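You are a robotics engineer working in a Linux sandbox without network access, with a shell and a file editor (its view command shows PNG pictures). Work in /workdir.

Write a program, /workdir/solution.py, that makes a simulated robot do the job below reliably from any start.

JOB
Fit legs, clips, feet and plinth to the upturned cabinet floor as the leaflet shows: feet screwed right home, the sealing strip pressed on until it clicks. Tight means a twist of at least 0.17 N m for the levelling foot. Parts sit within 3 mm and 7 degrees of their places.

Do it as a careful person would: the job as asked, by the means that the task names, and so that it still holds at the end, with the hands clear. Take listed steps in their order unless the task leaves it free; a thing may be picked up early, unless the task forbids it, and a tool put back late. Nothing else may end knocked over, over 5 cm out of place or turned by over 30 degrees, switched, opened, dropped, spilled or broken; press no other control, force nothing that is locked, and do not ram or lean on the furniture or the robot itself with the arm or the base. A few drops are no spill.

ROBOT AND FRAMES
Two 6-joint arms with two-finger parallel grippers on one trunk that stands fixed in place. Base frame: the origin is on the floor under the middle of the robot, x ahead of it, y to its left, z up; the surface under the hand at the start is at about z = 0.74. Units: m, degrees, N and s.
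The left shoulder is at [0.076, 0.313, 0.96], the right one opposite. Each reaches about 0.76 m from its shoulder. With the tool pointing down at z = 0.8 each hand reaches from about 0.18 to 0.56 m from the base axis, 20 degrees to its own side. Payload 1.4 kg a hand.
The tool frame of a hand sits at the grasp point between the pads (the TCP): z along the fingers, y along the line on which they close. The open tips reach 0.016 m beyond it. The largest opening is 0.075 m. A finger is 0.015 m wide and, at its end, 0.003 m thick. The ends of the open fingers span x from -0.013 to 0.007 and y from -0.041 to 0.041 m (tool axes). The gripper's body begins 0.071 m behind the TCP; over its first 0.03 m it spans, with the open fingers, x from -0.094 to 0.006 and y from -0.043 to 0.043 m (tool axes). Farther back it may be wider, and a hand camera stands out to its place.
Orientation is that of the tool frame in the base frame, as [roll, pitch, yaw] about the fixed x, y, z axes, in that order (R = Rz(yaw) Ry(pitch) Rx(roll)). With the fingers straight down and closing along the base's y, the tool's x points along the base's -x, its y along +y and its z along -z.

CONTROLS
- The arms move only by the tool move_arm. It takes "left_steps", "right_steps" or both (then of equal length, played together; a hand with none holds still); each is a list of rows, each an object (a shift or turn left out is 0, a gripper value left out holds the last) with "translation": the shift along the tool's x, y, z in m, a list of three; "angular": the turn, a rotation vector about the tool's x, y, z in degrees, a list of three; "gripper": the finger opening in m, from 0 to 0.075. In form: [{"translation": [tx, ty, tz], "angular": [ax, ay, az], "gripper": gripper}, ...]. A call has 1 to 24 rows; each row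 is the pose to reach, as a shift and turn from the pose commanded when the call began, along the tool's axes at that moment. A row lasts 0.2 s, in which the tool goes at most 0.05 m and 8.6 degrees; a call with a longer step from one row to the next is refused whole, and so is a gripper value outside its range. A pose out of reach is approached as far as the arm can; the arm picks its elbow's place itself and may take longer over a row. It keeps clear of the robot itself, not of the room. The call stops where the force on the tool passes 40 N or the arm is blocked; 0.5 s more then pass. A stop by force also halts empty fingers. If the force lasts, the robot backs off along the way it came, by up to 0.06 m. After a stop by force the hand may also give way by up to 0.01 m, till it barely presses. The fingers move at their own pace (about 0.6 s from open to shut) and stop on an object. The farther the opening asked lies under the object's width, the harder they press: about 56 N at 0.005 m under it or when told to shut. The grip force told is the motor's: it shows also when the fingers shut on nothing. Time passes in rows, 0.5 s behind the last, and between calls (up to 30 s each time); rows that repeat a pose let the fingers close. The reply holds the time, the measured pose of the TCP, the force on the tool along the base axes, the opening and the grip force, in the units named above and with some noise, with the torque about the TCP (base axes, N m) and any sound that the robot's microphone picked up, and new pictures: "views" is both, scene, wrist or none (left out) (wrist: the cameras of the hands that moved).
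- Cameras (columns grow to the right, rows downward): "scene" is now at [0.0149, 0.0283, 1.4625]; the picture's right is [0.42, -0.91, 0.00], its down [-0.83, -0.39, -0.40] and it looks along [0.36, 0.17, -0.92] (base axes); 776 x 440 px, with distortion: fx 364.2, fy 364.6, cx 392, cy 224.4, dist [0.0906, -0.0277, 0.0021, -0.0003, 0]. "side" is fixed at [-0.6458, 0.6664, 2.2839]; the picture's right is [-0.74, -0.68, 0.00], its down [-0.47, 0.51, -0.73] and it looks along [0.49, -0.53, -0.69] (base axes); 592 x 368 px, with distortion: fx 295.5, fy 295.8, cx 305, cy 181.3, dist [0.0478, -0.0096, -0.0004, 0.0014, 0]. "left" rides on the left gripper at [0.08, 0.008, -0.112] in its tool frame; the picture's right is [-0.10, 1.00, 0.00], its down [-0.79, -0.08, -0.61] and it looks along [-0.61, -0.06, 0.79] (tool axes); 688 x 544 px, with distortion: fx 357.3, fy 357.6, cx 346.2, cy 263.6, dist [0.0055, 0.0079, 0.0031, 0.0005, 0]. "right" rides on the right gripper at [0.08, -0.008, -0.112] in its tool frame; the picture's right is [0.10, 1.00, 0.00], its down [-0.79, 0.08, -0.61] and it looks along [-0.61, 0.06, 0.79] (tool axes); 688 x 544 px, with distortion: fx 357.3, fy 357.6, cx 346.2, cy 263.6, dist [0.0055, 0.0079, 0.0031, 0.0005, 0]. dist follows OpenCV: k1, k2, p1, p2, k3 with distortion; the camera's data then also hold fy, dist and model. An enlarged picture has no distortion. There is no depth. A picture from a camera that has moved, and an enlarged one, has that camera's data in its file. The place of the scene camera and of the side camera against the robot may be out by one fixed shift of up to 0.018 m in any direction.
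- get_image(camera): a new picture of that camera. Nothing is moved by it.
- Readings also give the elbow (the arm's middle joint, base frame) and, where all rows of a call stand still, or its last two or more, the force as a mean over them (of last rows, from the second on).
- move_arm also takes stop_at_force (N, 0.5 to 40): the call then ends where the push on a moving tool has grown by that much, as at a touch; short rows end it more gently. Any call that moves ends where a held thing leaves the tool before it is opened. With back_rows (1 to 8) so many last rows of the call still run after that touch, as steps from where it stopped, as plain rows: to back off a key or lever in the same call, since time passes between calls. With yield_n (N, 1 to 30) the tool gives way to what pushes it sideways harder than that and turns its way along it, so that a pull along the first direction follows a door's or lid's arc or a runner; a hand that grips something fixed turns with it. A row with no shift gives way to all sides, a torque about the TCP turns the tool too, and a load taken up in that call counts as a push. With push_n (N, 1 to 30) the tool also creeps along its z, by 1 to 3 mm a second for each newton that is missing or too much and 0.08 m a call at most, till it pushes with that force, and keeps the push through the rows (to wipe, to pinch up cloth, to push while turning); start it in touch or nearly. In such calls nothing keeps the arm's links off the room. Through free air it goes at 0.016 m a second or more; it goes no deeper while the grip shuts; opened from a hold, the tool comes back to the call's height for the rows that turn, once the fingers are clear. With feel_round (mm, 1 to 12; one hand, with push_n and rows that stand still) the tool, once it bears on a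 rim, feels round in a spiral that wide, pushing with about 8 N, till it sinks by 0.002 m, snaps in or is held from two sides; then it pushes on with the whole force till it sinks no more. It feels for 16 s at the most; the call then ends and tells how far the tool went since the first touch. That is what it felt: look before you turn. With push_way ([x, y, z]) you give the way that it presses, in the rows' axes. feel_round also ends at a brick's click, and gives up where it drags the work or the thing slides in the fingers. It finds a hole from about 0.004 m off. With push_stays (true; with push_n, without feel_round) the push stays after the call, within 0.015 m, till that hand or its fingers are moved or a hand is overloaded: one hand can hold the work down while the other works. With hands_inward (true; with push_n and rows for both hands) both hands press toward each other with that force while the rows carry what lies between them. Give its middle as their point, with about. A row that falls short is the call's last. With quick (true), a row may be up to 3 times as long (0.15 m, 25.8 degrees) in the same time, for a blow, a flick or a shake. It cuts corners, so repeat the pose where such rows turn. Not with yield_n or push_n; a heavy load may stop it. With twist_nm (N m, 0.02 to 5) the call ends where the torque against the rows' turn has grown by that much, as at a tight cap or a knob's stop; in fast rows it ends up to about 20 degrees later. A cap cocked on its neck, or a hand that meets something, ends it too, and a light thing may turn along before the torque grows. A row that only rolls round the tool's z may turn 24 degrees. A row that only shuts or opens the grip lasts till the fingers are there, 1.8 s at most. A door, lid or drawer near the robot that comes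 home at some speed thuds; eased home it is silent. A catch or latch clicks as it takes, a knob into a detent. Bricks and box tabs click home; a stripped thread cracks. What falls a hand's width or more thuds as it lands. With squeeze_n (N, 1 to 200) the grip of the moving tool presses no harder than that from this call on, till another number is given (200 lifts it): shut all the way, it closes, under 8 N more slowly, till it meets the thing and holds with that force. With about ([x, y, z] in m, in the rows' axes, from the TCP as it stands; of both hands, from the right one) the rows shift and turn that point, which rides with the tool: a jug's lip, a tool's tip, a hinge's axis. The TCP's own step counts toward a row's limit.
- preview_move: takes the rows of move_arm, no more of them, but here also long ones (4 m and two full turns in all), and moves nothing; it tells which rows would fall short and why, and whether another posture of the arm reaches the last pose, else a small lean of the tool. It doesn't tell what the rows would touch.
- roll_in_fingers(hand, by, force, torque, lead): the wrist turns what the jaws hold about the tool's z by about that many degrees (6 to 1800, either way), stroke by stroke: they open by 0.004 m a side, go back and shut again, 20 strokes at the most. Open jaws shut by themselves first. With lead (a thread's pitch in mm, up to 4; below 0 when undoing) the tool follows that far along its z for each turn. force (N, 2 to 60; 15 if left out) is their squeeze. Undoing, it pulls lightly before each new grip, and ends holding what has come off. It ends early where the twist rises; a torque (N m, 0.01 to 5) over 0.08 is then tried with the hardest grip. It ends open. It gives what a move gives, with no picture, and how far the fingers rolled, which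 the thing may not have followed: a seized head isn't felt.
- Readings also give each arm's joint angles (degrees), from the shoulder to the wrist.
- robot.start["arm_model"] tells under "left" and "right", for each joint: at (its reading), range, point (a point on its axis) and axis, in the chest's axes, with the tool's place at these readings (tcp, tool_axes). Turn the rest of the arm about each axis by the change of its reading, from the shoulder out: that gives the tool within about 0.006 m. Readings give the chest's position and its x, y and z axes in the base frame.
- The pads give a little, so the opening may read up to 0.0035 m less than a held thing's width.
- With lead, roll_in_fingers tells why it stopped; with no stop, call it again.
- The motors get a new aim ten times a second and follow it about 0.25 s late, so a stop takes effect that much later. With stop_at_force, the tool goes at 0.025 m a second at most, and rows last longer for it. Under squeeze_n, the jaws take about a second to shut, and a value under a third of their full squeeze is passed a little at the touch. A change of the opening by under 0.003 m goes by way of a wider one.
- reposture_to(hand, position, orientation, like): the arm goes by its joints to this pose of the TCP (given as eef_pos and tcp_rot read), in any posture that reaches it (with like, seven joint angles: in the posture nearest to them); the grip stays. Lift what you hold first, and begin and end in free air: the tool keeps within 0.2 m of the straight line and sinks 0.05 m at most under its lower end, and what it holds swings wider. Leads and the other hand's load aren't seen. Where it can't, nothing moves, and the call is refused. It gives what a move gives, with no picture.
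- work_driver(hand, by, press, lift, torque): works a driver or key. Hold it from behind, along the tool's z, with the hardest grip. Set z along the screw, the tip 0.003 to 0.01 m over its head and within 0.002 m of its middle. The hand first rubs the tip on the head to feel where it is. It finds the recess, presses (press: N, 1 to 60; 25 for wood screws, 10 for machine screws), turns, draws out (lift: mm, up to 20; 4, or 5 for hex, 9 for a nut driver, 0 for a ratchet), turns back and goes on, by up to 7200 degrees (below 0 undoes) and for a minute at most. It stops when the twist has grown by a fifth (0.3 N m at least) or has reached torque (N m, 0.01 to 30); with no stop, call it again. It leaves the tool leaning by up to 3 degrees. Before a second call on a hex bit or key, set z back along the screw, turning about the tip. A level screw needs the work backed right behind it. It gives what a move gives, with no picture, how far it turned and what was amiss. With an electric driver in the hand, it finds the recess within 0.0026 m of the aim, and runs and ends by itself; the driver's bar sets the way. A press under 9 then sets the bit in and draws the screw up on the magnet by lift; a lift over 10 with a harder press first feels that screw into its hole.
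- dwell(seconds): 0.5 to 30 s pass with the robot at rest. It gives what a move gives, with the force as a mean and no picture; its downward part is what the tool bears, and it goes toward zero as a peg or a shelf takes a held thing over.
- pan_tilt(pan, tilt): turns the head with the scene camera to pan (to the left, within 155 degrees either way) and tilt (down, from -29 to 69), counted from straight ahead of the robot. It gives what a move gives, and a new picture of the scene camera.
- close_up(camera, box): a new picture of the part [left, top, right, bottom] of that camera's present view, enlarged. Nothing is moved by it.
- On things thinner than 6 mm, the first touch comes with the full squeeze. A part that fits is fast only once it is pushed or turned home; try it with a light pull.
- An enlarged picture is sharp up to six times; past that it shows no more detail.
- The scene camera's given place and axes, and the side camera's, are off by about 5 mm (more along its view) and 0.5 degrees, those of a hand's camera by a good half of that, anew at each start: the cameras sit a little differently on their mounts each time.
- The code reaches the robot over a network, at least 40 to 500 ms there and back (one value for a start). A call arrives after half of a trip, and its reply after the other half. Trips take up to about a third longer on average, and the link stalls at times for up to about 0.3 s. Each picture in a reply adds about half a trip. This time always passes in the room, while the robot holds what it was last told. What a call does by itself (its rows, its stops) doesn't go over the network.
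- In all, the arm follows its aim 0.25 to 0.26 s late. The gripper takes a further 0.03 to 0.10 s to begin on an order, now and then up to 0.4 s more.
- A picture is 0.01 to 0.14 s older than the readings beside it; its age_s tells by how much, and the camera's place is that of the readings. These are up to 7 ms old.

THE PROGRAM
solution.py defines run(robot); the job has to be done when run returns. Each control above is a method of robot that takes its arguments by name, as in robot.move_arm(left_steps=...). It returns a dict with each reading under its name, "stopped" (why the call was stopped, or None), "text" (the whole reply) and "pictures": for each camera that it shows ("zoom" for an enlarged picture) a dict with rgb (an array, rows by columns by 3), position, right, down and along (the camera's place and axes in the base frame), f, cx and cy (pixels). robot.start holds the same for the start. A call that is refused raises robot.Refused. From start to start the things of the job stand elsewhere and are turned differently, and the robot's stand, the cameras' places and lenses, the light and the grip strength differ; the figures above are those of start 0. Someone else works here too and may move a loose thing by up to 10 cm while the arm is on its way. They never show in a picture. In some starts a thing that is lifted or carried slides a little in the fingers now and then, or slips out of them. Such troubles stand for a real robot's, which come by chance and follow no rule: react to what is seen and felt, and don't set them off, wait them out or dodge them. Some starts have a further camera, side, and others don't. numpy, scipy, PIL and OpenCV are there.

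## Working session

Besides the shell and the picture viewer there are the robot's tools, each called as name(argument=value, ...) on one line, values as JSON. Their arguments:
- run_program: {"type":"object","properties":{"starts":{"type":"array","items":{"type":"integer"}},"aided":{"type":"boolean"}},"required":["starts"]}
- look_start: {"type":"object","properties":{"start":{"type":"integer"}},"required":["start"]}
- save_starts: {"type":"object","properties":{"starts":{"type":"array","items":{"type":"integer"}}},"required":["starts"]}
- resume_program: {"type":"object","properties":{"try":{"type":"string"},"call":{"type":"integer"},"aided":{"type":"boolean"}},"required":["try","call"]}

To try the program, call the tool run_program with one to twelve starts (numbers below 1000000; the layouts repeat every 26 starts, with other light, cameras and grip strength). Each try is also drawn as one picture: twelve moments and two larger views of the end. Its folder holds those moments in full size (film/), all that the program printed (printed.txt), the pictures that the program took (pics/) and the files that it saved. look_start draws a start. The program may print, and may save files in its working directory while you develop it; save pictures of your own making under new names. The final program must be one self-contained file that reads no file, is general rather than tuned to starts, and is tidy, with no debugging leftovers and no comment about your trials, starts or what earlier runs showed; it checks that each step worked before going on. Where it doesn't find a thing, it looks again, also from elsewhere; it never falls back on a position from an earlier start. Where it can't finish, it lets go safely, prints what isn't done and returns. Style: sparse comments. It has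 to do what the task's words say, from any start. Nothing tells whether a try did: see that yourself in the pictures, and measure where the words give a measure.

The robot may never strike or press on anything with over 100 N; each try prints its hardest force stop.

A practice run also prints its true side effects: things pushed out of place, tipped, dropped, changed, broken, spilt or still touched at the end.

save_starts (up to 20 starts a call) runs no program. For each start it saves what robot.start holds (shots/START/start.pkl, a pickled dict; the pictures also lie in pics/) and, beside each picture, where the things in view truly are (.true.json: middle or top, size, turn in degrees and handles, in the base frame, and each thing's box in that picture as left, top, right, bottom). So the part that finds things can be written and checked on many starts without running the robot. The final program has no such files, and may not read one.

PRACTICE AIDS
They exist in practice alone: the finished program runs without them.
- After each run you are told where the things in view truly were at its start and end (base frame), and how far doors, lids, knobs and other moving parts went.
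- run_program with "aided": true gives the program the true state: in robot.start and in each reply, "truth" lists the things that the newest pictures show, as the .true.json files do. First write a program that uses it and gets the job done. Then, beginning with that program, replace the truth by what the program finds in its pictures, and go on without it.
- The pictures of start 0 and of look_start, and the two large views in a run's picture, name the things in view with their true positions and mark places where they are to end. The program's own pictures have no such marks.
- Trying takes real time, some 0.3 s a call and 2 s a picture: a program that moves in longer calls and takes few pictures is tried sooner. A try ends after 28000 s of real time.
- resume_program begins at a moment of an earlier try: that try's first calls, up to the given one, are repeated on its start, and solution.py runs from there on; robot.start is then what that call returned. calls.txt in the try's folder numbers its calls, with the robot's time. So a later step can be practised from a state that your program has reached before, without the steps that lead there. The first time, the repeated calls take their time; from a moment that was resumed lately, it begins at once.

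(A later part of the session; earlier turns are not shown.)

```bash
cd /workdir && cat src/plan.py src/parts.py
```

```text
# ---------------------------------------------------------------- grasps and paths

def hand_probe():
    """Points on the hand: place (mm), the finger they ride on, how far open, and the room they need (mm)."""
    rows = []
    heights, *outline = np.array(FINGER[::-1]).T
    for z in (14.7, 7, -3, -15, -28, -42, -55, -69):
        a, b, thick = (np.interp(z, heights, part) for part in outline)
        for x, side in itertools.product(np.linspace(a, b, int((b - a) / (7 - z / 8)) + 2), (-1, 1)):
            need = max(0, -z / 10)
            rows += [(x, 0, z, side, 0, need), (x, side * min(thick, 3 + 3 * (x - a)), z, side, 1, need)]
    for x, y in itertools.product(np.linspace(-94, 8, 6), np.linspace(-1, 1, 5)):
        rows += [(x, 45 * y, -69, 0, 0, 8), (x, 62 * y, -102, 0, 0, 10)]
    for z, t in itertools.product((-125, -160, -195), np.arange(6) * math.pi / 3):
        rows.append((-44 + 36 * math.cos(t), 36 * math.sin(t), z, 0, 0, 12))
    rows += [(x, y, z, 0, 0, 8) for x, y, z in itertools.product((64, 98), (-22, 0, 22), (-96, -130))]
    rows += [(x, 0, -118, 0, 0, 10) for x in (20, 42)]
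    return np.array(rows, float)


PROBE = hand_probe()
NEED = PROBE[:, 5] * MM
PLAY_ROOM = 0.012


def hand_points(width, opening):
    """The probe's points in the tool's frame, for fingers that sweep between two widths."""
    width, opening = np.asarray(width)[..., None], np.asarray(opening)[..., None]
    return PROBE[:, :3] * MM + (PROBE[:, 3] * np.where(PROBE[:, 4], opening, width) / 2)[..., None] * [0, 1, 0]


@functools.lru_cache(None)
def surface(shape, step=0.012):
    """Points along the edges of a shape, and across it."""
    points = np.concatenate([shape.lines[:, :3], shape.corners, shape.centres])
    return points[np.unique((points / step).round(), axis=0, return_index=True)[1]]


class Grasps:
    """Ways to hold a part: the tool's pose in the part's frame, the width between the pads, and a cost."""

    def __init__(self, shape, rows):
        poses = np.array([pose(rz(turn) @ ry(180 - tilt), np.array(spot) * MM) @ at(z=-depth)
                          for spot, turn, tilt, depth, _, _ in rows])
        widths, costs = np.array([row[4:] for row in rows], float).T * [[MM], [1]]
        points = carried(poses, hand_points(widths + 0.002, widths + 0.002))
        room = Solids([Frame(np.eye(4), None, shape)]).distance(points.reshape(-1, 3), 0.01).reshape(len(rows), -1)
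        good = (room > np.where(PROBE[:, 3], 0, 0.004)).all(1)
        self.poses, self.widths, self.costs = poses[good], widths[good], costs[good]
        tree = KDTree(self.poses.reshape(-1, 16))
        self.alike = np.array([tree.query((same @ self.poses).reshape(-1, 16))[1] for same in SAME[shape]])


def all_grasps():
    turns, tilts = range(0, 360, 15), range(-180, 180, 15)
    every = itertools.product
    leg = [((0, 0, 66), turn, tilt, depth, 27.8, depth / 12 + (tilt / 70) ** 2)
           for turn, tilt, depth in every(turns, tilts, (1, 8)) if abs(tilt) <= (135 if depth > 1 else 60)]
    clip = [((0, -5.65 * (turn % 180 == 0), z), turn, tilt, 7, 40 + 11.3 * (turn % 180 == 0),
             (turn % 180 == 0) + abs(z - 10) / 5 + (math.sin(math.radians(tilt)) / 0.8) ** 2)
            for turn, tilt, z in every(range(0, 360, 90), range(-180, 180, 10), (6, 8, 10, 12, 14, 17))]
    foot = [((0, 0, z), turn, tilt, depth, 49, (min(abs(tilt), 90) / 70) ** 2 + (z - 24) / 2)
            for turn, tilt, (z, depth) in every(turns, tilts, ((24, 3), (26, 8))) if z == 24 or abs(tilt) < 90]
    foot += [((0, 0, 10), turn, tilt, 8, 36.1, 1) for turn, tilt in every(turns, tilts) if abs(tilt) >= 135]
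    plinth = [((x, -8, z), turn, tilt, 0, 16, (x / 45) ** 2 + (math.sin(math.radians(tilt)) / 0.8) ** 2)
              for turn, tilt, x, z in every((0, 180), tilts, range(-135, 136, 15), (14, 86))
              if (abs(tilt) <= 90) == (z > 50)]
    plinth += [((x, 3.5, 37), turn, tilt, 14.7, 29.2, 6 + (math.cos(math.radians(tilt)) / 0.4) ** 2)
               for turn, tilt, x in every((90, 270), tilts, (-105, 105)) if 60 <= abs(tilt) <= 120]
    strip = [((x, 0, z), turn, tilt, 9, 22.6, (x / 70) ** 2 + abs(z - 7) / 4 + (math.sin(math.radians(tilt)) / 0.8) ** 2)
             for turn, tilt, x, z in every((0, 180), tilts, range(-100, 101, 25), (5, 7, 9))]
    return {shape: Grasps(shape, rows)
            for shape, rows in ((LEG, leg), (CLIP, clip), (FOOT, foot), (PLINTH, plinth), (STRIP, strip))}


class Terrain:
    """The height of all that stands on the table, also widened by each of several margins."""

    CELL, CORNER, SIZE = 0.002, np.array([-0.2, -0.75]), np.array([560, 880])
    MARGINS = np.array([0, 1, 2, 3, 5, 7, 10, 14]) * CELL

    def __init__(self, bodies, overhead):
        self.overhead = Solids(overhead)
        height = np.full(self.SIZE, TABLE_Z, np.float32)
        for body in bodies:
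            T = body.pose
            for planes, (_, corners) in zip(body.shape.planes @ inv(T), body.shape.solids):
                cells = self.cells(apply(T, corners))
                (x0, y0), (x1, y1) = cells.min(0), cells.max(0) + 1
                x, y = (self.CORNER[i] + self.CELL * np.arange(a, b) for i, (a, b) in enumerate(((x0, x1), (y0, y1))))
                top, bottom = 9.0, -9.0
                for a, b, c, d in planes[planes[:, :3].any(1)]:
                    level = (0.0004 - d - a * x[:, None] - b * y) / (c if abs(c) > 1e-6 else 1e-6)
                    top, bottom = (top, np.maximum(bottom, level)) if c < -1e-6 else (np.minimum(top, level), bottom)
                np.maximum(height[x0:x1, y0:y1], np.where(top > bottom, top, 0), out=height[x0:x1, y0:y1])
        layers = [height]
        for step in range(1, 15):
            height = cv2.dilate(height, cv2.getStructuringElement(cv2.MORPH_RECT if step % 2 else cv2.MORPH_CROSS, (3, 3)))
            if np.isclose(self.MARGINS, step * self.CELL).any():
                layers.append(height)
        self.layers = np.stack(layers, -1)

    def cells(self, points):
        return np.clip(np.rint((points[..., :2] - self.CORNER) / self.CELL).astype(int), 0, self.SIZE - 1)

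    def height(self, points, layer=0):
        cells = self.cells(points)
        return self.layers[cells[..., 0], cells[..., 1], layer]

    def room(self, points, need):
        """The least level room round each set of points beyond what they need; below 0 where they touch."""
        free = (self.height(points, slice(None)) < (points[..., 2] - need - 0.0015)[..., None]).sum(-1)
        return np.minimum((np.append(-0.004, self.MARGINS)[free] - need).min(-1), self.headroom(points))

    def headroom(self, points):
        """The least room that each set of points keeps from the robot itself."""
        return self.overhead.distance(points.reshape(-1, 3), 0.06).reshape(points.shape[:-1]).min(-1, initial=1) - 0.022


def way_out(poses):
    """The direction in which the open hand leaves a grasp: upward between the pads' planes, or backward."""
    closing = poses[..., :3, 1]
    up = UP - closing * closing[..., 2:]
    return unit(np.where(abs(closing[..., 2:]) < 0.5, up, -poses[..., :3, 2]))


def pose_costs(arm, poses, widths, terrain, rise):
    """How awkward each tool pose is for the arm; infinite where it is out of reach or touches something."""
    out = way_out(poses)
    raised = poses.copy()
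    raised[:, :3, 3] += rise * out
    g, room = arm.roughly(poses)
    room = np.minimum(room, arm.roughly(raised)[1] + 2)
    gazing_off = np.clip(poses[:, 2, :3] @ [-0.61, 0, 0.79] + 0.6, 0, 0.6)
    costs = np.where(room > 3, 12 / np.maximum(room, 3) + (g[:, 4] / 1.2) ** 2 + 6 * gazing_off, np.inf)
    some = np.flatnonzero(room > 3)
    for chunk in np.array_split(some, len(some) // 400 + 1):
        points = carried(poses[chunk], hand_points(widths[chunk], widths[chunk] + PLAY_ROOM))
        free = terrain.room(points, NEED)
        slanted = np.flatnonzero((out[chunk, 2] < 0.98) & (free > 0))
        for share in (0.4, 1.0):
            moved = points[slanted] + share * rise * out[chunk][slanted, None]
            free[slanted] = np.minimum(free[slanted], terrain.room(moved, NEED))
        costs[chunk] += np.where(free > 0, 0.008 / np.maximum(free, 0.001), np.inf)
    return costs


def find_path(arm, goal, terrain, load=None, opening=OPEN):
    """Joint goals that lead to the goal clear of the terrain, and how deep the best way still cuts in."""
    points, start = hand_points(opening, opening)[::2], arm.goal
    if load is not None:
        points = np.concatenate([points, apply(load.local, surface(load.shape))])

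    def cut(path):
        steps = np.concatenate([np.linspace(a, b, int(abs(b - a).max() / 0.05) + 2) for a, b in zip(path, path[1:])])
        poses, _, joints = chain(arm.hand, steps + arm.errors[ZERO])
        spots = carried(arm.base @ poses, points)
        links = np.concatenate([joints[:, 2:5], (joints[:, 2:3] + joints[:, 3:4]) / 2], 1) - 0.04 * UP
        depth = np.maximum((terrain.height(spots, 4) + 0.01 - spots[..., 2]).max(1),
                           (terrain.height(links, 7) - links[..., 2]).max(1))
        close = np.maximum((terrain.height(spots, 7) + 0.025 - spots[..., 2]).max(1), 0)
        headroom = np.minimum(terrain.headroom(spots), terrain.headroom(links[:, 1:3] + 0.04 * UP) - 0.03)
        depth = np.maximum(depth, 0.01 - headroom)
        hard = np.maximum((terrain.height(spots, 1) - spots[..., 2]).max(1), -headroom - 0.01).clip(0)
        return (300 * np.clip(depth, 0, 0.03).sum() + 6 * np.minimum(close, 0.03).sum() + 20 * (hard > 0).sum()
                + np.maximum(spots[..., 2].min(1) - 0.92, 0).sum() * (load is not None)), hard.max()

    def raised(g, rise, back):
        T = chain(arm.hand, g)[0]
        higher, room = inverse(arm.hand, shifted(T, rise * UP - back * unit((T[:3, 3] - root(arm.hand)) * [1, 1, 0])))
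        return higher if room > 1 else g - [0, 2.2 * rise, 0, 0, 0, 0]

    paths = [[start, goal]]
    for rise, back in ((0.04, 0), (0.08, 0), (0.08, 0.06), (0.14, 0.03), (0.2, 0.08)):
        first, last = raised(start, rise, back), raised(goal, rise, back)
        paths += [[start, first, goal], [start, last, goal], [start, first, last, goal],
                  [start, raised((start + goal) / 2, rise, back), goal],
                  [start, first, raised((start + goal) / 2, rise + 0.04, back + 0.03), last, goal]]
    lengths = [np.linalg.norm(np.diff(path, axis=0) * [1.5, 1.5, 1.5, 0.7, 0.7, 0.5], axis=1).sum() for path in paths]
    best = (np.inf, 0, None)
    for i in np.argsort(lengths):
        if lengths[i] < best[0]:
            cost, depth = cut(paths[i])
            best = min(best, (lengths[i] + cost, depth, i))
    return paths[best[2]][1:], best[1]


def viewpoints(arm, points, worth, distance, terrain, solids, clear=0.03):
    """The tool poses from which the hand's camera sees the most worth of these points, each with its score."""
    count = 4000
    aims = points[DICE.choice(len(points), count, p=worth / worth.sum())]
    back = unit(UP + DICE.normal(size=(count, 3)) * [0.45, 0.45, 0])
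    right = unit(np.cross(DICE.normal(size=(count, 3)), back))
    cameras = np.tile(np.eye(4), (count, 1, 1))
    cameras[:, :3, :3] = np.stack([right, np.cross(right, back), -back], -1) @ rx(-19)
    cameras[:, :3, 3] = aims + back * distance * DICE.uniform(0.85, 1.2, (count, 1))
    g, room = arm.roughly(cameras @ arm.tool.local)
    good = np.flatnonzero(room > 8)
    spots = carried(cameras[good] @ arm.tool.local, hand_points(OPEN, OPEN)[::2])
    good = good[(terrain.room(spots, clear) > -clear + 0.02) & (terrain.headroom(spots) > 0.02)]
    if not len(good):
        return []
    q = carried(np.linalg.inv(cameras[good]), points)
    u, v = q[..., 0] / np.maximum(q[..., 2], 0.01), q[..., 1] / np.maximum(q[..., 2], 0.01)
    seen = (abs(u) < 0.85) & (abs(v) < 0.62) & (v < -0.2 + 2 * np.maximum(abs(u) - 0.3, 0))
    sharp = np.minimum(distance / np.linalg.norm(q, axis=-1), 1) ** 2
    fresh = np.minimum(np.linalg.norm(cameras[good, :3, 3] - arm.camera.pose[:3, 3], axis=1) / 0.12, 1)
    scores = (seen * sharp) @ worth * fresh / (1 + 0.1 * np.linalg.norm(g[good] - arm.goal, axis=1))
    options = []
    for i in np.argsort(-scores)[:60]:
        sight = points - cameras[good[i], :3, 3]
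        open_view = seen[i] & (solids.cast(cameras[good[i], :3, 3], unit(sight))[0] > np.linalg.norm(sight, axis=1) - 0.01)
        options.append((scores[i] * (open_view @ worth) / (seen[i] @ worth + 1e-9), cameras[good[i]] @ arm.tool.local))
    return sorted(options, key=lambda option: -option[0])


# ---------------------------------------------------------------- the things (sizes in mm)

TABLE_Z = 0.74
SOCKETS = [(x, y) for y in (-80, 80) for x in (-105, 105)]
LEG_SEAT, CLIP_SEAT, FOOT_SEAT, LEG_TOP = 21.0, 20.3, 79.3, 94.0
PLINTH_SEAT, STRIP_SEAT = at(0, -114.2, 18), at(0, -8, 89)


def floor_shape():
    s = Shape(6)
    s.box(WHITE, (-150, 150), (-134.7, 135), (0, 18))
    s.block(BLUE, (-150, 150), (-135, -134.7), (0, 17.95))
    arrow = [(-22, -55), (22, -55), (0, -95)]
    s.solid(BLUE, [(x, y, z) for x, y in arrow for z in (17, 18.2)])
    for i in range(3):
        s.line((*arrow[i - 1], 18.2), (*arrow[i], 18.2))
    for x, y in SOCKETS:
        s.square(BLACK, 62, (18, 21), x, y)
        s.collar(BLACK, 35.5, 23, (21, 38), x, y)
    return s.done()


def board_shape(side):
    s = Shape(6)
    s.box(WOOD, (-125, 125), (-165, 165), (0, 12))
    for y in (20, 115):
        s.collar(WOOD, 44, 24, (12, 31), 85 * side, y)
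    if side > 0:
        for x, y in itertools.product((-105.5, -78.5), (-67, 53)):
            s.box(WOOD, (x, x + 8), (y, y + 14), (12, 32))
    return s.done()


def leg_shape():
    s = Shape(3)
    s.chamfer(BLACK, (22.1, 18), (3, 0))
    s.square(BLACK, 22.1, (3, 17))
    s.square(BLACK, 36, (17, CLIP_SEAT))
    s.square(BLACK, 30, (CLIP_SEAT, 43.5))
    s.chamfer(BLACK, (30, 26), (43.5, 46.6))
    s.cylinder(BLACK, 27.8, (46.6, 81.5))
    s.cylinder(BLACK, 21.7, (81.5, LEG_TOP))
    return s.done()


def clip_shape():
    s = Shape(2.5)
    s.collar(ORANGE, 40, 31.7, (0, 20))
    s.box(ORANGE, (-3, 3), (-27.2, -20), (1.8, 18.4))
    s.box(ORANGE, (-9.1, 9.1), (-31.3, -27.2), (1.8, 18.4))
    return s.done()


def foot_shape():
    s = Shape(3)
    s.cylinder(GREY, 36.1, (0, 18.7))
    s.cylinder(BLACK, 22, (-0.1, 1))
    s.cylinder(GREY, 49, (18.7, 29))
    s.cylinder(GREY, 41.7, (29, 31))
    return s.done()


def plinth_shape():
    s = Shape(5)
    s.box(BROWN, (-150, 150), (-16, 0), (0, 100))
    for x in (-105, 105):
        s.box(STEEL, (x - 24, x + 24), (0, 2), (13.5, 60.3))
        for k in (-1, 1):
            s.box(STEEL, (x + k * 10.5, x + k * 14.6), (2, 7.8), (13.5, 60.3))
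            s.box(STEEL, (x + k * 4.45, x + k * 14.6), (7.8, 11.7), (13.5, 60.3))
    return s.done()


def strip_shape():
    s = Shape(6)
    s.block(PALE, (-150, 150), (-11.3, 11.3), (11, 14))
    for k in (-1, 1):
        s.block(PALE, (-150, 150), (k * 8.8, k * 11.3), (0, 11))
    s.outline((-150, 150), (-11.3, 11.3), (0, 14))
    s.outline((-150, 150), (-8.8, 8.8), (0, 11))
    return s.done()


def leaflet_shape(material):
    s = Shape(8)
    sheet = [(-210, 0, 0), (210, 0, 0), (210, 151, 262), (-210, 151, 262)]
    s.solid(material, sheet + [(x, y + 3, z) for x, y, z in sheet])
    s.solid(UNKNOWN, [(x, y, z) for x in (-190, 190) for y, z in ((6, 0), (140, 232), (193, 0))])
    for i in range(4):
        s.line(sheet[i - 1], sheet[i])
    return s.done()


FINGER = [(14.7, -5.9, 6.0, 2.9), (-15, -27.6, 8.0, 6.6), (-55, -52.5, 12, 18.7), (-69, -65, 6, 28)]


def finger_shape(side):
    s = Shape(4)
    cuts = [[(a, 0, z), (b, 0, z), (b, side * thick, z), (0.7 * a + 0.3 * b, side * thick, z)]
            for z, a, b, thick in FINGER]
    for near, far in zip(cuts, cuts[1:]):
        s.solid(ROBOT, near + far)
    for near, far in zip(cuts, cuts[1:3]):
        for i in range(3):
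            s.line(near[i], far[i])
    s.line(cuts[0][0], cuts[0][1])
    return s.done()


def block_shape(material, *blocks):
    s = Shape()
    for block in blocks:
        s.block(material, *block)
    return s.done()


FLOOR, LEG, CLIP, FOOT, PLINTH, STRIP = (floor_shape(), leg_shape(), clip_shape(), foot_shape(),
                                         plinth_shape(), strip_shape())
LEAFLET, LEAFLET_STAND = leaflet_shape(WHITE), leaflet_shape(UNKNOWN)
HAND = block_shape(ROBOT, ((-94, 8), (-62, 62), (-110, -67)), ((-76, -12), (-32, 32), (-200, -110)))
SLAB = block_shape(ROBOT, ((-150, 144), (-420, 420), (810, 842)))
SLAB_SHADE = block_shape(ROBOT, ((-150, 176), (-445, 445), (810, 860)))
NAME = {PLINTH: 'plinth', STRIP: 'sealing strip', LEG: 'leg', FOOT: 'foot', CLIP: 'clip'}
```

```bash
cd /workdir && cat src/world.py
```

```text
# ---------------------------------------------------------------- the table and the things on it

PARK = {'left': pose(rz(75) @ ry(180), (0.12, 0.58, 1.0)), 'right': pose(rz(-10) @ ry(180), (0.27, -0.34, 1.0))}


class World:
    """What is known of the table and the things on it, and the looking that keeps it true."""

    def __init__(self, robot):
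        self.robot = robot
        self.arms = {hand: Arm(robot, hand) for hand in SIDE}
        self.slab, self.table, self.walls = (Frame(np.eye(4), None, SLAB) for _ in range(3))
        self.extent = np.zeros((0, 2))
        self.spread_table(np.array([[0.1, -0.6], [1.1, 0.95]]))
        self.floor = self.head = self.whole = None
        self.anchors, self.fixtures, self.parts, self.studies = [], [], [], []

    @property
    def bodies(self):
        return [self.table, self.slab] + self.anchors + self.fixtures + self.parts

    def without(self, *bodies):
        return [body for body in self.bodies if body not in bodies]

    def loose(self, shape=None):
        return [part for part in self.parts if part.parent is None and shape in (None, part.shape)]

    def missing(self, shape):
        return COUNT[shape] - sum(part.shape is shape for part in self.parts)

    def other(self, arm):
        return self.arms['left' if arm.hand == 'right' else 'right']

    def terrain(self, *without, mover=None, extra=()):
        """The obstacles; for an arm that is about to move, the other arm is one of them."""
        standing = self.without(self.table, self.slab, *without, *(arm.load for arm in self.arms.values()))
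        overhead = [self.slab]
        if mover is not None:
            other = self.other(mover)
            overhead += other.bodies + [other.load] * (other.load is not None)
        return Terrain(standing + [self.walls, *extra], overhead)

    def spread_table(self, corners):
        (x0, y0), (x1, y1) = corners / MM
        top = TABLE_Z / MM
        self.table.shape = block_shape(TABLE, ((x0 + 5, x1 - 5), (y0 + 5, y1 - 5), (top - 30, top)))
        self.walls.shape = block_shape(UNKNOWN, ((-200, 900), (y1, y1 + 200), (0, 1600)),
                                       ((-200, 900), (y0 - 300, y0 - 100), (0, 1600)))

    def measure_table(self, study):
        blue = (study.odds[TABLE] > study.odds[:ROBOT].max(0) + 2).astype(np.uint8)
        row, column = np.nonzero(cv2.morphologyEx(blue, cv2.MORPH_OPEN, np.ones((5, 5))))
        spots, eye = study.view.ground(2 * np.column_stack([column, row]), TABLE_Z)[:, :2], study.view.frame.pose[:3, 3]
        sharp = np.linalg.norm(spots - eye[:2], axis=1) < 1.6 * (eye[2] - TABLE_Z)
        if sharp.sum() > 500:
            spots = np.concatenate([self.extent, np.percentile(spots[sharp], (0.05, 99.95), 0)])
            self.extent = np.array([spots.min(0), spots.max(0)])
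            self.spread_table(self.extent)

    def travel(self, arm, T, grip=None, extra=(), **options):
        terrain = self.terrain(mover=arm, extra=extra)
        path, depth = find_path(arm, arm.solve(T), terrain, arm.load, max(arm.width, grip or 0))
        LOG('travel', arm.hand, T[:3, 3], len(path), 'cut %.1f' % (depth * 1e3))  #D
        if depth > 0.012:
            raise Trouble(f'no clear way for the {arm.hand} arm')
        arm.trim[:] = 0
        aims = arm.aims(path)
        arm.send(aims + aims[-1:] * 2, grip, **options)

    def park(self, arm):
        if arm.load is None and gap(arm.pose, PARK[arm.hand])[0] > 0.06:
            self.travel(arm, PARK[arm.hand], OPEN)

    def still(self, view):
        """The view, and the arms in it, fixed as they stand now."""
        view.frame = Frame(view.frame.pose)
        view.hiders = [Frame(body.pose, None, body.shape) for arm in self.arms.values() for body in arm.bodies]
        view.hiders.append(Frame(self.slab.pose, None, SLAB_SHADE))
        return view

    def look(self, arm):
        """Takes a picture with a hand's camera, and corrects the arm and the floor's place by it."""
        if arm.picture is None:
            arm.send([arm.sent], views='wrist')
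        arm.expect_camera()
        view, camera, arm.picture = View(arm.picture, arm.camera), arm.camera, None
        view.hiders = [body for each in self.arms.values() for body in each.bodies]
        free = [camera] + self.anchors
        for anchor in self.anchors:
            anchor.expect(anchor.spread + level(0.03, 0.1))
        expected = [(frame.local, frame.spread) for frame in free]
        for width in (1, 2.5, 4):
            spread = (3 * camera.spread + spreads(0.5, 2)) * width
            search(view, trace([view], self.anchors, self.bodies), camera, spread, int(400 * width))
            traced = fit([view], self.anchors, self.bodies, free, (5, 3, 2), 400)
            (share, count), (floor_share, floor_count) = support(traced), support(traced, self.floor)
            LOG('look', arm.hand, 'sup %.2f %d floor %.2f %d' % (share, count, floor_share, floor_count), 'cam', tw(camera.prior, camera.local), 'floor', tw(self.floor.prior, self.floor.local)[2:5])  #D
            astray = floor_count > 50 and floor_share < 0.55
            if count >= 40 and share > 0.55 and not astray:
                arm.learn()
                break
            for frame, (local, spread) in zip(free, expected):
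                frame.local, frame.spread = local, spread
        else:
            if astray:
                SHOT(view, traced, 'astray')  #D
                raise Trouble('the cabinet floor is not where it was')
        self.slab.local = blend(*(each.base for each in self.arms.values()), 0.5)
        view.traced = traced  #D
        return self.still(view)

    def find_floor(self, whole):
        turns = range(0, 360, 5) if self.floor is None else heading(self.floor.pose[:3, 0]) + np.arange(-45, 46, 3)
        return match_plan(plan_view(whole, TABLE_Z + 0.016), FLOOR, turns, TONES * EMPHASIS, cv2.TM_CCOEFF_NORMED)

    def find_boards(self, whole):
        tone = plan_view(whole, TABLE_Z + 0.012) / EMPHASIS
        x, y = ((self.floor.pose[:2, 3] - PLAN_CORNER) / PLAN_CELL).astype(int)
        around = tone[max(x - 40, 0):x + 60, max(y - 130, 0):y + 130].reshape(-1, 3)
        odds = likelihoods(tone - np.median(around[around[:, 1] < np.percentile(around[:, 1], 35)], 0) + TONES[TABLE])
        wood = np.subtract(*np.clip(odds[[WOOD, TABLE]] - odds.max(0) + 1.5, 0, 1)).astype(np.float32)
        paint = np.where(np.arange(len(TONES)) == WOOD, 1, -1)
        for side in (1, -1):
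            shape, half = board_shape(side), wood * ((np.arange(PLAN_SIZE[1]) - y) * side > 0)
            yield Frame(match_plan(half, shape, range(-130, -49, 3), paint, cv2.TM_CCORR), None, shape)

    def enlarged(self, whole):
        """A sharp view of the work area from the head."""
        corners = list(itertools.product((-0.25, 0.3), (-0.6, 0.62), (0, 0.06)))
        pixels = whole.project(self.floor.pose[:3, 3] + corners)[0]
        low, high = np.maximum(pixels.min(0), 0), np.minimum(pixels.max(0), whole.size - 1)
        size = whole.size * max((high - low) / 1.9 / whole.size)
        tiles = []
        for corner in itertools.product((0, 1), (0, 1)):
            first = np.clip(low + np.array(corner) * (high - low - size), 0, whole.size - size - 1)
            box = [int(edge) for edge in (*first, *(first + size))]
            tiles.append(self.robot.close_up(camera='scene', box=box)['pictures']['zoom'])
        return mosaic(whole, tiles, self.head)

    def overview(self):
        """Looks from the head, finds the floor and the boards, and returns the picture's study."""
        first = self.head is None
        if first:
            picture = self.robot.pan_tilt(pan=15, tilt=62)['pictures']['scene']
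            self.head = Frame(camera_pose(picture))
            self.head.expect(spreads(0.5, 12))
        else:
            picture = self.robot.get_image(camera='scene')['pictures']['scene']
            self.head.expect(self.head.spread + spreads(0.02, 0.2))
        whole = self.whole = View(picture, self.head)
        if first:
            self.floor = Frame(self.find_floor(whole), None, FLOOR)
            self.anchors = [self.floor, *self.find_boards(whole)]
        view = self.still(self.enlarged(whole))
        view.frame = self.head
        for attempt in range(3):
            for anchor in self.anchors:
                anchor.expect(level(3, 8))
                search(view, trace([view], [anchor], self.bodies), anchor, anchor.spread)
                anchor.expect()
            traced = fit([view], self.anchors, self.bodies, [self.head] + self.anchors, (12, 6, 3, 2), 400)
            LOG('overview', ['%.2f %d' % support(traced, a) for a in self.anchors], self.floor.pose[:3, 3], heading(self.floor.pose[:3, 0]))  #D
            if support(traced, self.floor)[0] > 0.65:
                return Study(self.still(view), self.bodies)
            self.floor.local = self.find_floor(whole)
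        if first:
            self.floor = self.head = None
        raise Trouble('the cabinet floor was not found')

    def search_parts(self, shapes):
        for shape in shapes:
            for study in self.studies:
                study.explain(self.bodies)
            if self.missing(shape):
                self.parts += detect(shape, self.missing(shape), self.studies, self.bodies, self.terrain())

    def scan(self, arm, points, worth):
        """Looks at the worthiest of these points with a hand's camera, from high enough for all that may stand there."""
        cover = [Frame(np.eye(4), None, block_shape(UNKNOWN, ((0, 1100), (-600, 1000), (740, 858))))]
        for _, T in viewpoints(arm, points, worth, 0.36, self.terrain(mover=arm, extra=cover), Solids(self.bodies))[:1]:
            self.travel(arm, T, OPEN, cover * (min(arm.pose[2, 3], 0.89) > 0.88), views='wrist')
            self.studies.append(Study(self.look(arm), self.bodies))
            self.measure_table(self.studies[-1])

    def survey(self):
        """Finds where everything is: from the head, and with the hands' cameras as long as parts are missing."""
        for arm in self.arms.values():
            self.park(arm)
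        first, self.studies = not self.parts, []
        self.studies = [study := self.overview()]
        if first:
            self.measure_table(study)
            self.fixtures = []
            study.explain(self.bodies)
            self.fixtures = [Frame(sheet.pose, None, LEAFLET_STAND)
                             for sheet in detect(LEAFLET, 1, [study], self.bodies, self.terrain())]
        self.parts = [part for part in self.parts if part.parent not in (None, self.floor) or self.is_there(part, study)]
        self.search_parts([PLINTH] if first else COUNT)
        x, y = np.meshgrid(np.arange(-0.24, 0.27, 0.03), np.arange(-0.54, 0.6, 0.03))
        offsets = np.column_stack([x.ravel(), y.ravel(), np.full(x.size, 0.03)])
        points = self.floor.pose[:3, 3] + offsets
        in_front = self.terrain().height(points) < TABLE_Z + 0.13
        for attempt in range(3):
            if not first and not any(map(self.missing, COUNT)):
                break
            for arm in (self.arms['right'], self.arms['left']):
                if arm.load is None:
                    if first:
                        self.scan(arm, points, (abs(offsets) < 0.15).all(1) * 1.0)
                    for _ in range(2):
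                        worth = 0.25 ** sum(study.shows(points) for study in self.studies)
                        self.scan(arm, points, worth * in_front * (offsets[:, 1] * SIDE[arm.hand] < 0.05))
                    self.park(arm)
            if first:
                self.parts, first = [], False
            self.search_parts(COUNT)
        self.studies = []
        REPORT(self)  #D

    def is_there(self, part, study):
        """False where a picture should show a part and does not."""
        study.explain(self.without(part))
        evidence, area = study.judge(part)
        LOG('there', NAME[part.shape], part.middle, '%.2f %.0f' % (evidence / (area + 1e-9), area * 1e6)) if evidence < 0.3 * area else 0  #D
        return area < 0.015 * part.shape.radius or evidence > 0

    def close_up(self, part):
        """A sharp view of a part and the floor from the head, set by the floor."""
        corners = [apply(body.pose, body.shape.corners) for body in (part, self.floor)]
        pixels, size = self.whole.project(np.concatenate(corners))[0], self.whole.size
        box = np.clip([pixels.min(0) - 6, pixels.max(0) + 6], 0, size - 1).astype(int).ravel().tolist()
        view = self.still(View(self.robot.close_up(camera='scene', box=box)['pictures']['zoom'], self.head))
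        view.frame.expect(spreads(0.15, 2))
        traced = fit([view], [self.floor], self.bodies, [view.frame], (8, 4, 2), 400)
        LOG('close up', '%.2f %d' % support(traced), tw(view.frame.prior, view.frame.local))  #D
        view.traced = traced  #D
        return [view] if support(traced)[0] > 0.6 else []

    def views_of(self, arm, part):
        return [self.look(arm)] + (self.close_up(part) if part.shape.radius > 0.1 else [])

    def refit(self, views, part, spread):
        """Fits a part to fresh views, starting within a spread of where it is. Returns how well that went."""
        search(views[0], trace(views[:1], [part], self.bodies), part, spread)
        traced = fit(views, [part], self.bodies, [part], (6, 4, 2.5, 2))
        share, count = support(traced, within=1.6)
        if count < 12:
            share = 0.45 + edge_score(traced) / (sum(len(edges.trust) for edges in traced) + 1)
        LOG('refit', NAME[part.shape], '%.2f %d score %.0f' % (share, count, edge_score(traced)), tw(part.prior, part.local), 'sd', np.sqrt(np.diag(part.spread)) * [57, 57, 57, 1e3, 1e3, 1e3])  #D
        for view in views: SHOT(view, traced, 'refit')  #D
        return share, edge_score(traced)

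    def clearness(self, arm, part, T):
        """How many clear edge points of a part the hand's camera would see with the tool at T."""
        arm.camera.local, arm.lens.hiders = T @ inv(arm.tool.local), [arm.tool, *arm.fingers, Frame(self.slab.pose, None, SLAB_SHADE)]
        count = support(trace([arm.lens], [part], self.bodies))[1]
        arm.place_hand()
        return count

    def check_load(self, arm, doubtful=False):
        """Measures how the part lies in the hand."""
        part = arm.load
        views, results = self.views_of(arm, part), []
        starts = [(arm.grasp, part.local, 2), (arm.grasp, part.local, 12)]
        starts += [(inv(local), local, 3) for local in (inv(arm.pose) @ other.pose for other in lookalikes(part))]
        for grasp, local, width in starts:
            arm.hold(part, grasp)
            part.local = local
            share, score = self.refit(views, part, part.spread * width)
            results.append((score - (4 + 0.1 * abs(score)) * bool(results), share, grasp, part.local))
            if results[0][1] > 0.75 and not doubtful:
                break
        _, share, grasp, local = max(results, key=lambda result: result[0])
        distance, turn = gap(grasp, inv(local))
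        arm.hold(part, grasp if distance < 0.006 and turn < 10 else inv(local))
        part.local = local
        if share < 0.45:
            raise Trouble(f'the {NAME[part.shape]} is not seen in the hand')

    def examine(self, arm, part, studies):
        """Finds a loose part again in a new close picture, together with the earlier ones if it has not moved."""
        shape, bodies, terrain = part.shape, self.without(part), self.terrain(part)
        study = Study(self.look(arm), bodies)
        if study.judge(part)[1] < 0.008 * shape.radius:
            LOG('examine: hidden')  #D
            return 0.0
        guesses = [Frame(part.pose, None, shape)]
        if shape.radius < 0.1 or not studies:
            guesses += study.guesses(shape, study.view.project(part.middle)[0], terrain)
        studies.append(study)
        found, quality = best_guess(guesses, study, studies, bodies, terrain)
        evidence, area = study.judge(found)
        LOG('examine', NAME[shape], 'q %.2f ev %.2f' % (quality, evidence / (area + 1e-9)), 'moved', (found.middle - part.middle) * 1e3, '%.0f deg' % turn_between(shape, found.pose, part.pose), TRUTH(found))  #D
        SHOT(study.view, (lambda t: [e.match(2) for e in t] and t)(trace([study.view], [found], bodies + [found])), 'examine')  #D
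        if quality < 0.9 or evidence < 0.1 * area:
            del studies[:-1]
            found = next(iter(detect(shape, 1, studies, bodies, terrain)), None)
            if found is None:
                self.parts.remove(part)
                raise Trouble(f'the {NAME[shape]} is not where it was')
        part.local = found.local
        return quality

    def visit(self, arm, part):
        """Looks at a loose part from one side or several, until its pose is sure. Returns the pictures' studies."""
        studies, solids = [], Solids(self.without(part, self.slab) + [Frame(self.slab.pose, None, SLAB_SHADE)])
        self.park(self.other(arm))
        for attempt in range(3):
            points = apply(part.pose, surface(part.shape))
            options = viewpoints(arm, points, np.ones(len(points)), 0.15 + part.shape.radius, self.terrain(mover=arm), solids)
            if options:
                _, T = max(options[:20], key=lambda option: option[0] * self.clearness(arm, part, option[1]))
                self.travel(arm, T, OPEN, views='wrist')
                quality = self.examine(arm, part, studies)
                if quality > 1.5 and (len(studies) > 1 or part.pose[2, 2] > 0.995):
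                    break
        return studies
```

```bash
cd /workdir && cat src/arm.py; cat exp/harness.py; cat tools/lg.sh
```

```text
# ---------------------------------------------------------------- the arms

SIDE = {'left': -1.0, 'right': 1.0}
LOW = np.radians([-140, -88, 14, -88, -88, -118])
HIGH = np.radians([140, 118, 175, 88, 88, 118])
UPPER, FORE, BEND, WRIST = 0.264, 0.25224, math.radians(13.76), 0.074
TOOL = np.array([0.0439, 0.0, 0.166])
OPEN = 0.075
SLACK = np.radians([0.04, 0.15, 0.12, 0.45, 0.35, 0.55])
STIFFNESS = np.array([350, 350, 450, 33, 33, 33])

# What an arm's readings may be out by: the lean and place of its base, each joint's zero, its give
# under weight and its play, the camera's seat, and a remainder that changes as the arm moves.
LEAN, PLACE, ZERO, GIVE, PLAY, SEAT, REST = (slice(*s) for s in (
    (0, 2), (2, 5), (5, 11), (11, 17), (17, 23), (23, 29), (29, 35)))
ERRORS, DOUBT = np.zeros(35), np.zeros(35)
ERRORS[GIVE], ERRORS[PLAY] = np.radians([0, 0.03, 0.05, 0.5, 0.4, 0.1]), math.radians(-0.06)
DOUBT[LEAN], DOUBT[PLACE], DOUBT[ZERO] = math.radians(0.8), 0.012, np.radians([1.2, 1, 1, 2.2, 2, 2])
DOUBT[GIVE], DOUBT[PLAY] = np.radians([0.01, 0.04, 0.08, 0.35, 0.3, 0.2]), math.radians(0.05)
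DOUBT[SEAT], DOUBT[REST] = np.diag(spreads(0.3, (1.6, 1.6, 3.2))) ** 0.5, np.diag(spreads(0.12, 0.5)) ** 0.5


def root(hand):
    return np.array([0.06, -0.3 * SIDE[hand], 0.96])


def chain(hand, g):
    """The tool's pose, and the axis and a point of each joint, for one or many sets of joint angles."""
    turn, lift, elbow, wrist, yaw, roll = np.moveaxis(np.asarray(g)[..., None], -2, 0)
    out = np.concatenate([np.cos(turn), np.sin(turn), 0 * turn], -1)
    across = np.concatenate([-np.sin(turn), np.cos(turn), 0 * turn], -1)
    links = [np.sin(t) * out + np.cos(t) * UP for t in (lift, lift + elbow - BEND, lift + elbow + wrist)]
    points = [root(hand) + 0 * out]
    for link in (0.02 * out, UPPER * links[0], FORE * links[1], WRIST * links[2], 0 * out):
        points.append(points[-1] + link)
    x = np.cross(across, links[2])
    y, z = np.cos(yaw) * across + np.sin(yaw) * links[2], np.cos(yaw) * links[2] - np.sin(yaw) * across
    T = np.zeros(out.shape[:-1] + (4, 4))
    T[..., :3, :3] = np.stack([np.cos(roll) * x + np.sin(roll) * y, np.cos(roll) * y - np.sin(roll) * x, z], -1)
    T[..., :3, 3], T[..., 3, 3] = points[5] + T[..., :3, :3] @ TOOL, 1
    return T, np.stack([UP + 0 * out, across, across, across, x, z], -2), np.stack(points, -2)


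def inverse(hand, T):
    """Joint angles for one or many tool poses, and how many degrees they keep from their limits."""
    R = T[..., :3, :3]
    w = T[..., :3, 3] - R @ TOOL - root(hand)
    turn = np.arctan2(w[..., 1], w[..., 0])
    c, s = np.cos(turn)[..., None], np.sin(turn)[..., None]
    out, across = R[..., 0, :] * c + R[..., 1, :] * s, R[..., 1, :] * c - R[..., 0, :] * s
    pitch = np.arctan2(out[..., 2], R[..., 2, 2]) % (2 * math.pi)
    pitch = np.where(pitch > 5.3, pitch - 2 * math.pi, pitch)
    r, h = np.hypot(w[..., 0], w[..., 1]) - 0.02 - WRIST * np.sin(pitch), w[..., 2] - WRIST * np.cos(pitch)
    cosine = (r * r + h * h - UPPER ** 2 - FORE ** 2) / (2 * UPPER * FORE)
    bend = np.arccos(np.clip(cosine, -1, 1))
    lift = np.arctan2(r, h) - np.arctan2(FORE * np.sin(bend), UPPER + FORE * np.cos(bend))
    g = np.stack([turn, lift, bend + BEND, pitch - lift - bend - BEND,
                  -np.arcsin(np.clip(across[..., 2], -1, 1)), np.arctan2(across[..., 0], across[..., 1])], -1)
    room = np.degrees(np.minimum(g - LOW, HIGH - g))
    room[..., 2] = np.minimum(room[..., 2], 200 * (1 - cosine) - 4)
    room[..., 0] = np.minimum(room[..., 0], 500 * (np.hypot(w[..., 0], w[..., 1]) - 0.09))
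    return g, room.min(-1)


def jacobian(axes, points, p):
    """Turn and shift at point p for each joint, in the base's axes."""
    return np.concatenate([axes, np.cross(axes, p - points)], 1).T


def weight_torques(hand, g):
    T, axes, points = chain(hand, g)
    masses = [(1.3, points[1:3].mean(0)), (1.0, points[2:4].mean(0)), (0.5, points[3:5].mean(0)),
              (0.9, points[5] + T[:3, :3] @ [0.005, 0, 0.05])]
    return sum(-9.8 * mass * jacobian(axes, points, p)[5] * (np.arange(6) <= i + 1 + (i == 3))
               for i, (mass, p) in enumerate(masses))


def read_pose(reply, hand):
    turn = Rotation.from_euler('xyz', reply[hand + '_tcp_rot'], degrees=True)
    return pose(turn.as_matrix(), reply[hand + '_eef_pos'])


class Trouble(Exception):
    """A step did not go as it should."""


class Stopped(Trouble):
    """The robot ended a move early."""


class Arm:
    """One arm. Poses are true ones: its pictures teach it what its readings are out by."""

    def __init__(self, robot, hand):
        self.robot, self.hand = robot, hand
        self.errors, self.spread = ERRORS.copy(), np.diag(DOUBT ** 2)
        self.mount = inv(read_pose(robot.start, hand)) @ camera_pose(robot.start['pictures'][hand])
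        self.camera = Frame(np.eye(4))
        self.tool = Frame(inv(self.mount), self.camera, HAND)
        self.lens = View(robot.start['pictures'][hand], self.camera)
        self.fingers = [Frame(np.eye(4), self.tool, finger_shape(side)) for side in (-1, 1)]
        self.links = [Frame(np.eye(4), None, block_shape(ROBOT, ((-half, half), (-half, half), (-back, length))))
                      for half, back, length in ((55, 70, 310), (48, 45, 285), (45, 35, 110))]
        self.bodies = [self.tool] + self.fingers + self.links
        self.load, self.grasp, self.exit, self.heard = None, None, [], ''
        self.way, self.lead, self.trim, self.adrift = np.zeros(6), np.zeros(6), np.zeros(6), True
        self.g = self.goal = self.sent = self.seen_at = inverse(hand, read_pose(robot.start, hand))[0]
        self.read(robot.start)

    def read(self, reply):
        g = inverse(self.hand, read_pose(reply, self.hand))[0]
        lag, moved = self.sent - g, g - self.g
        self.way = np.where(abs(moved) > 0.003, np.sign(np.where(abs(lag) > 0.002, lag, moved)), self.way)
        self.g, self.reply, self.picture = g, reply, reply.get('pictures', {}).get(self.hand)
        self.width, self.grip_force = reply[self.hand + '_width'], reply[self.hand + '_grasp_force']
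        self.force, self.moment = (np.array(reply[self.hand + key]) for key in ('_ft_force', '_moment'))
        self.place_hand()

    def place_hand(self):
        mount = twisted(self.mount, self.errors[SEAT])
        self.camera.local, self.tool.local = self.truly(self.g, self.way) @ mount, inv(mount)
        for side, finger in zip((-1, 1), self.fingers):
            finger.local = at(0, side * self.width / 2 / MM)
        _, axes, points = chain(self.hand, self.g + self.errors[ZERO])
        for link, a, b in zip(self.links, points[1:], points[2:]):
            link.local = self.base @ pose(np.stack([np.cross(axes[1], unit(b - a)), axes[1], unit(b - a)], 1), a)

    @property
    def pose(self):
        return self.tool.pose

    @property
    def base(self):
        return pose(rot([*self.errors[LEAN], 0]), root(self.hand) + self.errors[PLACE]) @ pose(None, -root(self.hand))

    def excess(self, g, way):
        return self.errors[ZERO] + self.errors[GIVE] * weight_torques(self.hand, g) + self.errors[PLAY] * way

    def truly(self, g, way=0):
        return twisted(self.base @ chain(self.hand, g + self.excess(g, way))[0], self.errors[REST])

    def roughly(self, T):
        """Joint readings for many true poses, and their room, leaving out the small errors."""
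        g, room = inverse(self.hand, inv(self.base) @ T)
        g = g - self.errors[ZERO]
        return g, np.minimum(room, np.degrees(np.minimum(g - LOW, HIGH - g).min(-1)))

    def solve(self, T, way=0):
        true = inverse(self.hand, inv(self.base) @ T @ inv(twisted(np.eye(4), self.errors[REST])))[0]
        return true - self.excess(true - self.errors[ZERO], way)

    def sensitivity(self):
        """How the camera's pose, in its own axes, goes with the errors."""
        C = inv(self.base) @ self.camera.pose
        _, axes, points = chain(self.hand, self.g + self.excess(self.g, self.way))
        own = np.kron(np.eye(2), C[:3, :3].T)
        joints = own @ jacobian(axes, points, C[:3, 3])
        T = inv(self.base) @ self.pose
        return np.hstack([own @ jacobian(np.eye(3)[:2], root(self.hand), C[:3, 3]), own[:, 3:], joints,
                          joints * weight_torques(self.hand, self.g), joints * self.way, np.eye(6),
                          own @ jacobian(T[:3, :3].T, T[:3, 3], C[:3, 3]), own[:, 3:] @ T[:3, :3]])

    def expect_camera(self):
        kept = math.exp(-0.03 - np.linalg.norm(self.g - self.seen_at) / 0.5)
        self.errors[REST] *= kept
        self.spread[REST] *= kept
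        self.spread[:, REST] *= kept
        self.spread[REST, REST] += np.diag((1 - kept ** 2) * DOUBT[REST] ** 2)
        self.seen_at = self.g
        self.place_hand()
        J = self.sensitivity()
        self.camera.expect(J @ self.spread @ J.T)
        self.gain = self.spread @ J.T @ self.camera.weight

    def learn(self):
        """Takes the camera's fitted pose into the errors."""
        fitted, gain, before = self.camera.local, self.gain, self.camera.weight
        news = np.linalg.inv(self.camera.spread) - before
        news = news @ np.linalg.inv(np.eye(6) + spreads(0.06, 0.2) @ news)
        self.spread = self.spread - gain @ (np.linalg.inv(before) - np.linalg.inv(before + news)) @ gain.T
        self.spread = (self.spread + self.spread.T) / 2
        for _ in range(3):
            self.place_hand()
            self.errors = self.errors + gain @ twist(self.camera.local, fitted)
        self.place_hand()

    def send(self, aims, grip=None, pace=1.0, **options):
        """Moves through the joint aims, at a share of the full pace."""
        rows, last = [], self.sent
        for aim in np.clip(aims, LOW - 0.015, HIGH + 0.015):
            count = 1
            while True:
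                steps = last + np.arange(count + 1)[:, None] / count * (aim - last)
                poses = chain(self.hand, steps)[0]
                load = max(max(d / 0.047, a / 8.2) for d, a in map(gap, poses, poses[1:])) / pace
                if load <= 1:
                    break
                count = max(count + 1, int(count * load))
            rows += zip(steps[1:], poses[1:])
            last = aim
        while rows:
            start = chain(self.hand, self.sent)[0]
            steps = []
            for g, T in rows[:24]:
                step = twist(start, T)
                if np.linalg.norm(step[:3]) > 2.6:
                    break
                steps.append({'translation': step[3:].tolist(), 'angular': np.degrees(step[:3]).tolist()})
                if grip is not None:
                    steps[-1]['gripper'] = float(np.clip(grip, 0, OPEN))
                self.sent = g
            rows = rows[len(steps):]
            asked = {key: value for key, value in options.items() if key != 'views' or not rows}
            self.read(self.robot.move_arm(**{self.hand + '_steps': steps}, **asked))
            self.heard += self.reply['text'].lower()
            short = 'out of reach' in self.reply['text'] or gap(*chain(self.hand, [self.g, self.sent])[0])[0] > 0.035
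            if self.reply['stopped'] or short:
                self.sent = self.goal = self.g
                self.trim, self.adrift = np.zeros(6), True
                raise Stopped(f"the {self.hand} arm stopped: {self.reply['stopped'] or 'out of reach'}")
            if self.load is not None and self.width < 0.006:
                raise Trouble(f'the {NAME[self.load.shape]} slipped out of the hand')

    def anchor(self):
        """Makes the robot's commanded pose a known one again. Needs free air."""
        T = chain(self.hand, self.g)[0]
        angles = Rotation.from_matrix(T[:3, :3]).as_euler('xyz', degrees=True)
        try:
            reply = self.robot.reposture_to(hand=self.hand, position=T[:3, 3].tolist(), orientation=angles.tolist(),
                                            like=self.reply[self.hand + '_joint angles'])
        except self.robot.Refused:
            return
        self.sent = self.goal = self.g
        self.trim, self.adrift = np.zeros(6), False
        self.read(reply)

    def aims(self, goals):
        """Joint aims for these joint goals, led by what the joints' friction holds back."""
        aims, turned = [], self.goal
        for g in goals:
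            moving = abs(g - turned) > 0.0026
            self.lead = np.where(moving, np.sign(g - turned), self.lead)
            turned = np.where(moving | (self.lead * (g - turned) > 0), g, turned)
            aims.append(g + self.lead * (SLACK - self.errors[PLAY]) + self.trim)
        self.goal = turned
        return aims

    def follow(self, poses, grip=None, rest=1, **options):
        aims = self.aims([self.solve(T) for T in poses])
        self.send(aims + aims[-1:] * rest, grip, **options)

    def line(self, T, step=0.012, **options):
        start = self.truly(self.goal)
        distance, turn = gap(start, T)
        count = int(max(distance / step, turn / (step * 250))) + 1
        self.follow([blend(start, T, (i + 1) / count) for i in range(count)], **options)

    def correct(self, T, point, share=0.75):
        """Trims the three big joints by the miss of a point of the tool. Returns the miss."""
        spot = apply(self.pose, point)
        miss = apply(T, point) - spot
        J = jacobian(*chain(self.hand, self.g)[1:], spot)[3:, :3]
        self.trim[:3] = np.clip(self.trim[:3] + share * np.linalg.solve(J.T @ J + 0.001 * np.eye(3), J.T @ miss),
                                -0.02, 0.02)
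        return miss

    def press(self, T, force, point=(0, 0, 0), **options):
        """Holds the pose while a point of the tool pushes with this force on what stops it."""
        aim = self.aims([self.solve(T)])[0]
        give = jacobian(*chain(self.hand, aim)[1:], apply(T, point))[3:].T @ force / STIFFNESS
        self.send([aim + give * share for share in (0.3, 0.6, 0.85, 1, 1)], **options)

    def grip(self, width, **options):
        self.send([self.sent] * 2, width, **options)

    def settle(self, T, point=(0, 0, 0), within=0.0006):
        """Works a point of the tool to its place in free air."""
        for _ in range(4):
            miss = apply(T, point) - apply(self.pose, point)
            if np.linalg.norm(miss * [1, 1, 0.5]) < within:
                break
            self.correct(T, point)
            self.follow([T])

    def hold(self, part, grasp):
        part.parent, part.local, self.load, self.grasp = self.tool, inv(grasp), part, grasp
        part.expect(spreads((1.5, 4, 1.5), (2.5, 1, 2.5), part.local) + spreads((0.01, 0.01, 10 * (part.shape is LEG) + 0.01), 0.01))

    def withdraw(self, **options):
        """Leaves the place where it worked by the way noted for that."""
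        while self.exit:
            self.line(self.exit.pop(), 0.008, **({} if self.exit else options))
        if self.adrift:
            self.anchor()

# ======== dev hooks
class DEV: robot = None; n = 0; shots = True; t0 = time.process_time(); truth = []
TRUE_NAMES = {LEG: 'cabinet leg', CLIP: 'plinth clip', FOOT: 'levelling foot', PLINTH: 'plinth', STRIP: 'sealing strip', FLOOR: 'cabinet floor'}
def LOG(*a):
    r = DEV.robot
    print('[%d %.0f]' % (r.n, r.last.get('t', 0)) if r is not None else '', *a, flush=True)
def SHOT(view, traced, tag):
    if DEV.robot is None or not DEV.shots: return
    DEV.n += 1; cv2.imwrite('d%03d_c%d_%s.jpg' % (DEV.n, DEV.robot.n, tag), draw(view, list(traced or []) + list(getattr(view, 'traced', [])))[..., ::-1], [cv2.IMWRITE_JPEG_QUALITY, 85])
def HEARD(arm): return [l for l in arm.reply['text'].split('\n') if not l.startswith(('t:', 'left', 'right', 'chest', 'head', 'truth'))and len(l) < 200] or ''
def TRUTH(part):
    r = DEV.robot
    if r is None: return ''
    T = [t for t in r.truth if t['name'] == TRUE_NAMES[part.shape]]
    if not T: return 'truth: none'
    t = min(T, key=lambda t: np.linalg.norm(np.array(t['centre']) - part.middle))
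    f = r.floor; w = DEV.world.floor
    d = np.array(t['centre']) - part.middle if f is None else apply(w.pose @ inv(truth_pose(f, FLOOR)), t['centre']) - part.middle
    return 'truth: d %s tilt %.0f/%.0f' % ((d * 1e3).round(0), t['tilt'], angle(part.pose[:3, 2], UP))
def REPORT(world):
    LOG('REPORT cpu %.0f' % (time.process_time() - DEV.t0), 'extent', world.extent.ravel(), 'missing', {NAME[s]: world.missing(s) for s in COUNT if world.missing(s)})
    for p in world.loose(): LOG('   ', NAME[p.shape], p.middle, TRUTH(p))
def DEBUG(*a): pass
def KNOWN(robot): return dict(robot=robot, LEG=LEG, CLIP=CLIP, FOOT=FOOT, PLINTH=PLINTH, STRIP=STRIP, FLOOR=FLOOR, HAND=HAND, SLAB=SLAB, LEAFLET_STAND=LEAFLET_STAND)
CLASSES = ('Frame', 'Arm', 'Shape', 'World', 'Slot', 'Job', 'Planner', 'View', 'Grasps')
def CHECKPOINT(job):
    r = DEV.robot
    if r is None or not DEV.shots: return
    known = {id(v): k for k, v in KNOWN(r).items()}; known[id(job.planner.grasps)] = 'grasps'
    for a in job.world.arms.values(): a.reply = {**a.reply, 'pictures': {}}
    for w in [job.world.whole] + [a.lens for a in job.world.arms.values()]: w.rgb = w.smooth = w.tones = None
    with open('cp%04d.pkl' % r.n, 'wb') as f:
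        P = pickle.Pickler(f)
        P.persistent_id = lambda o: known.get(id(o)) or (('class', o.__name__) if isinstance(o, type) and o.__name__ in CLASSES else None)
        P.dump(job)
def restore(robot, path):
    U = pickle.Unpickler(open(path, 'rb')); K = {**KNOWN(robot), 'grasps': all_grasps()}
    U.persistent_load = lambda k: globals()[k[1]] if isinstance(k, tuple) else K[k]
    return U.load()
def ONTROUBLE(job):
    e = sys.exc_info()[1]; tb = traceback.extract_tb(e.__traceback__)
    LOG('TROUBLE', e, '<-', ' '.join('%s:%d' % (f.name, f.lineno) for f in tb[1:]))
PATIENCE = 4
def run(robot):
    import contextlib, resource, json
    robot = DEV.robot = Logged(robot)
    with open('out.txt', 'w') as f, contextlib.redirect_stdout(f):
        try:
            if robot.start['t'] > 1:
                path = open('/workdir/resume.txt').read().strip(); job = restore(robot, path); robot.n = int(path[-8:-4])
            else: job = Job(robot)
            DEV.world = job.world; job.run()
        except Exception: traceback.print_exc(file=f)
        LOG('END cpu %.0f mem %d' % (time.process_time() - DEV.t0, resource.getrusage(0).ru_maxrss // 1024))
    L = open('out.txt').read().split('\n')
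    print('\n'.join([l.split('<-')[0][:90] for l in L if 'TROUBLE' in l][:6] + L[-3:]))
#!/bin/bash
# lg.sh RUN from to [exclude-regex]
grep -v "${4:-travel\|look \|^\[[0-9 ]*\]     \|^Trouble}" /workdir/runs/$1/out.txt | awk -F'[][ ]' -v a=$2 -v b=$3 '$2>=a && $2<=b' | sed 's/ sd \[.*//; s/  */ /g; s/\[ /[/g' | cut -c1-${W:-170}
```

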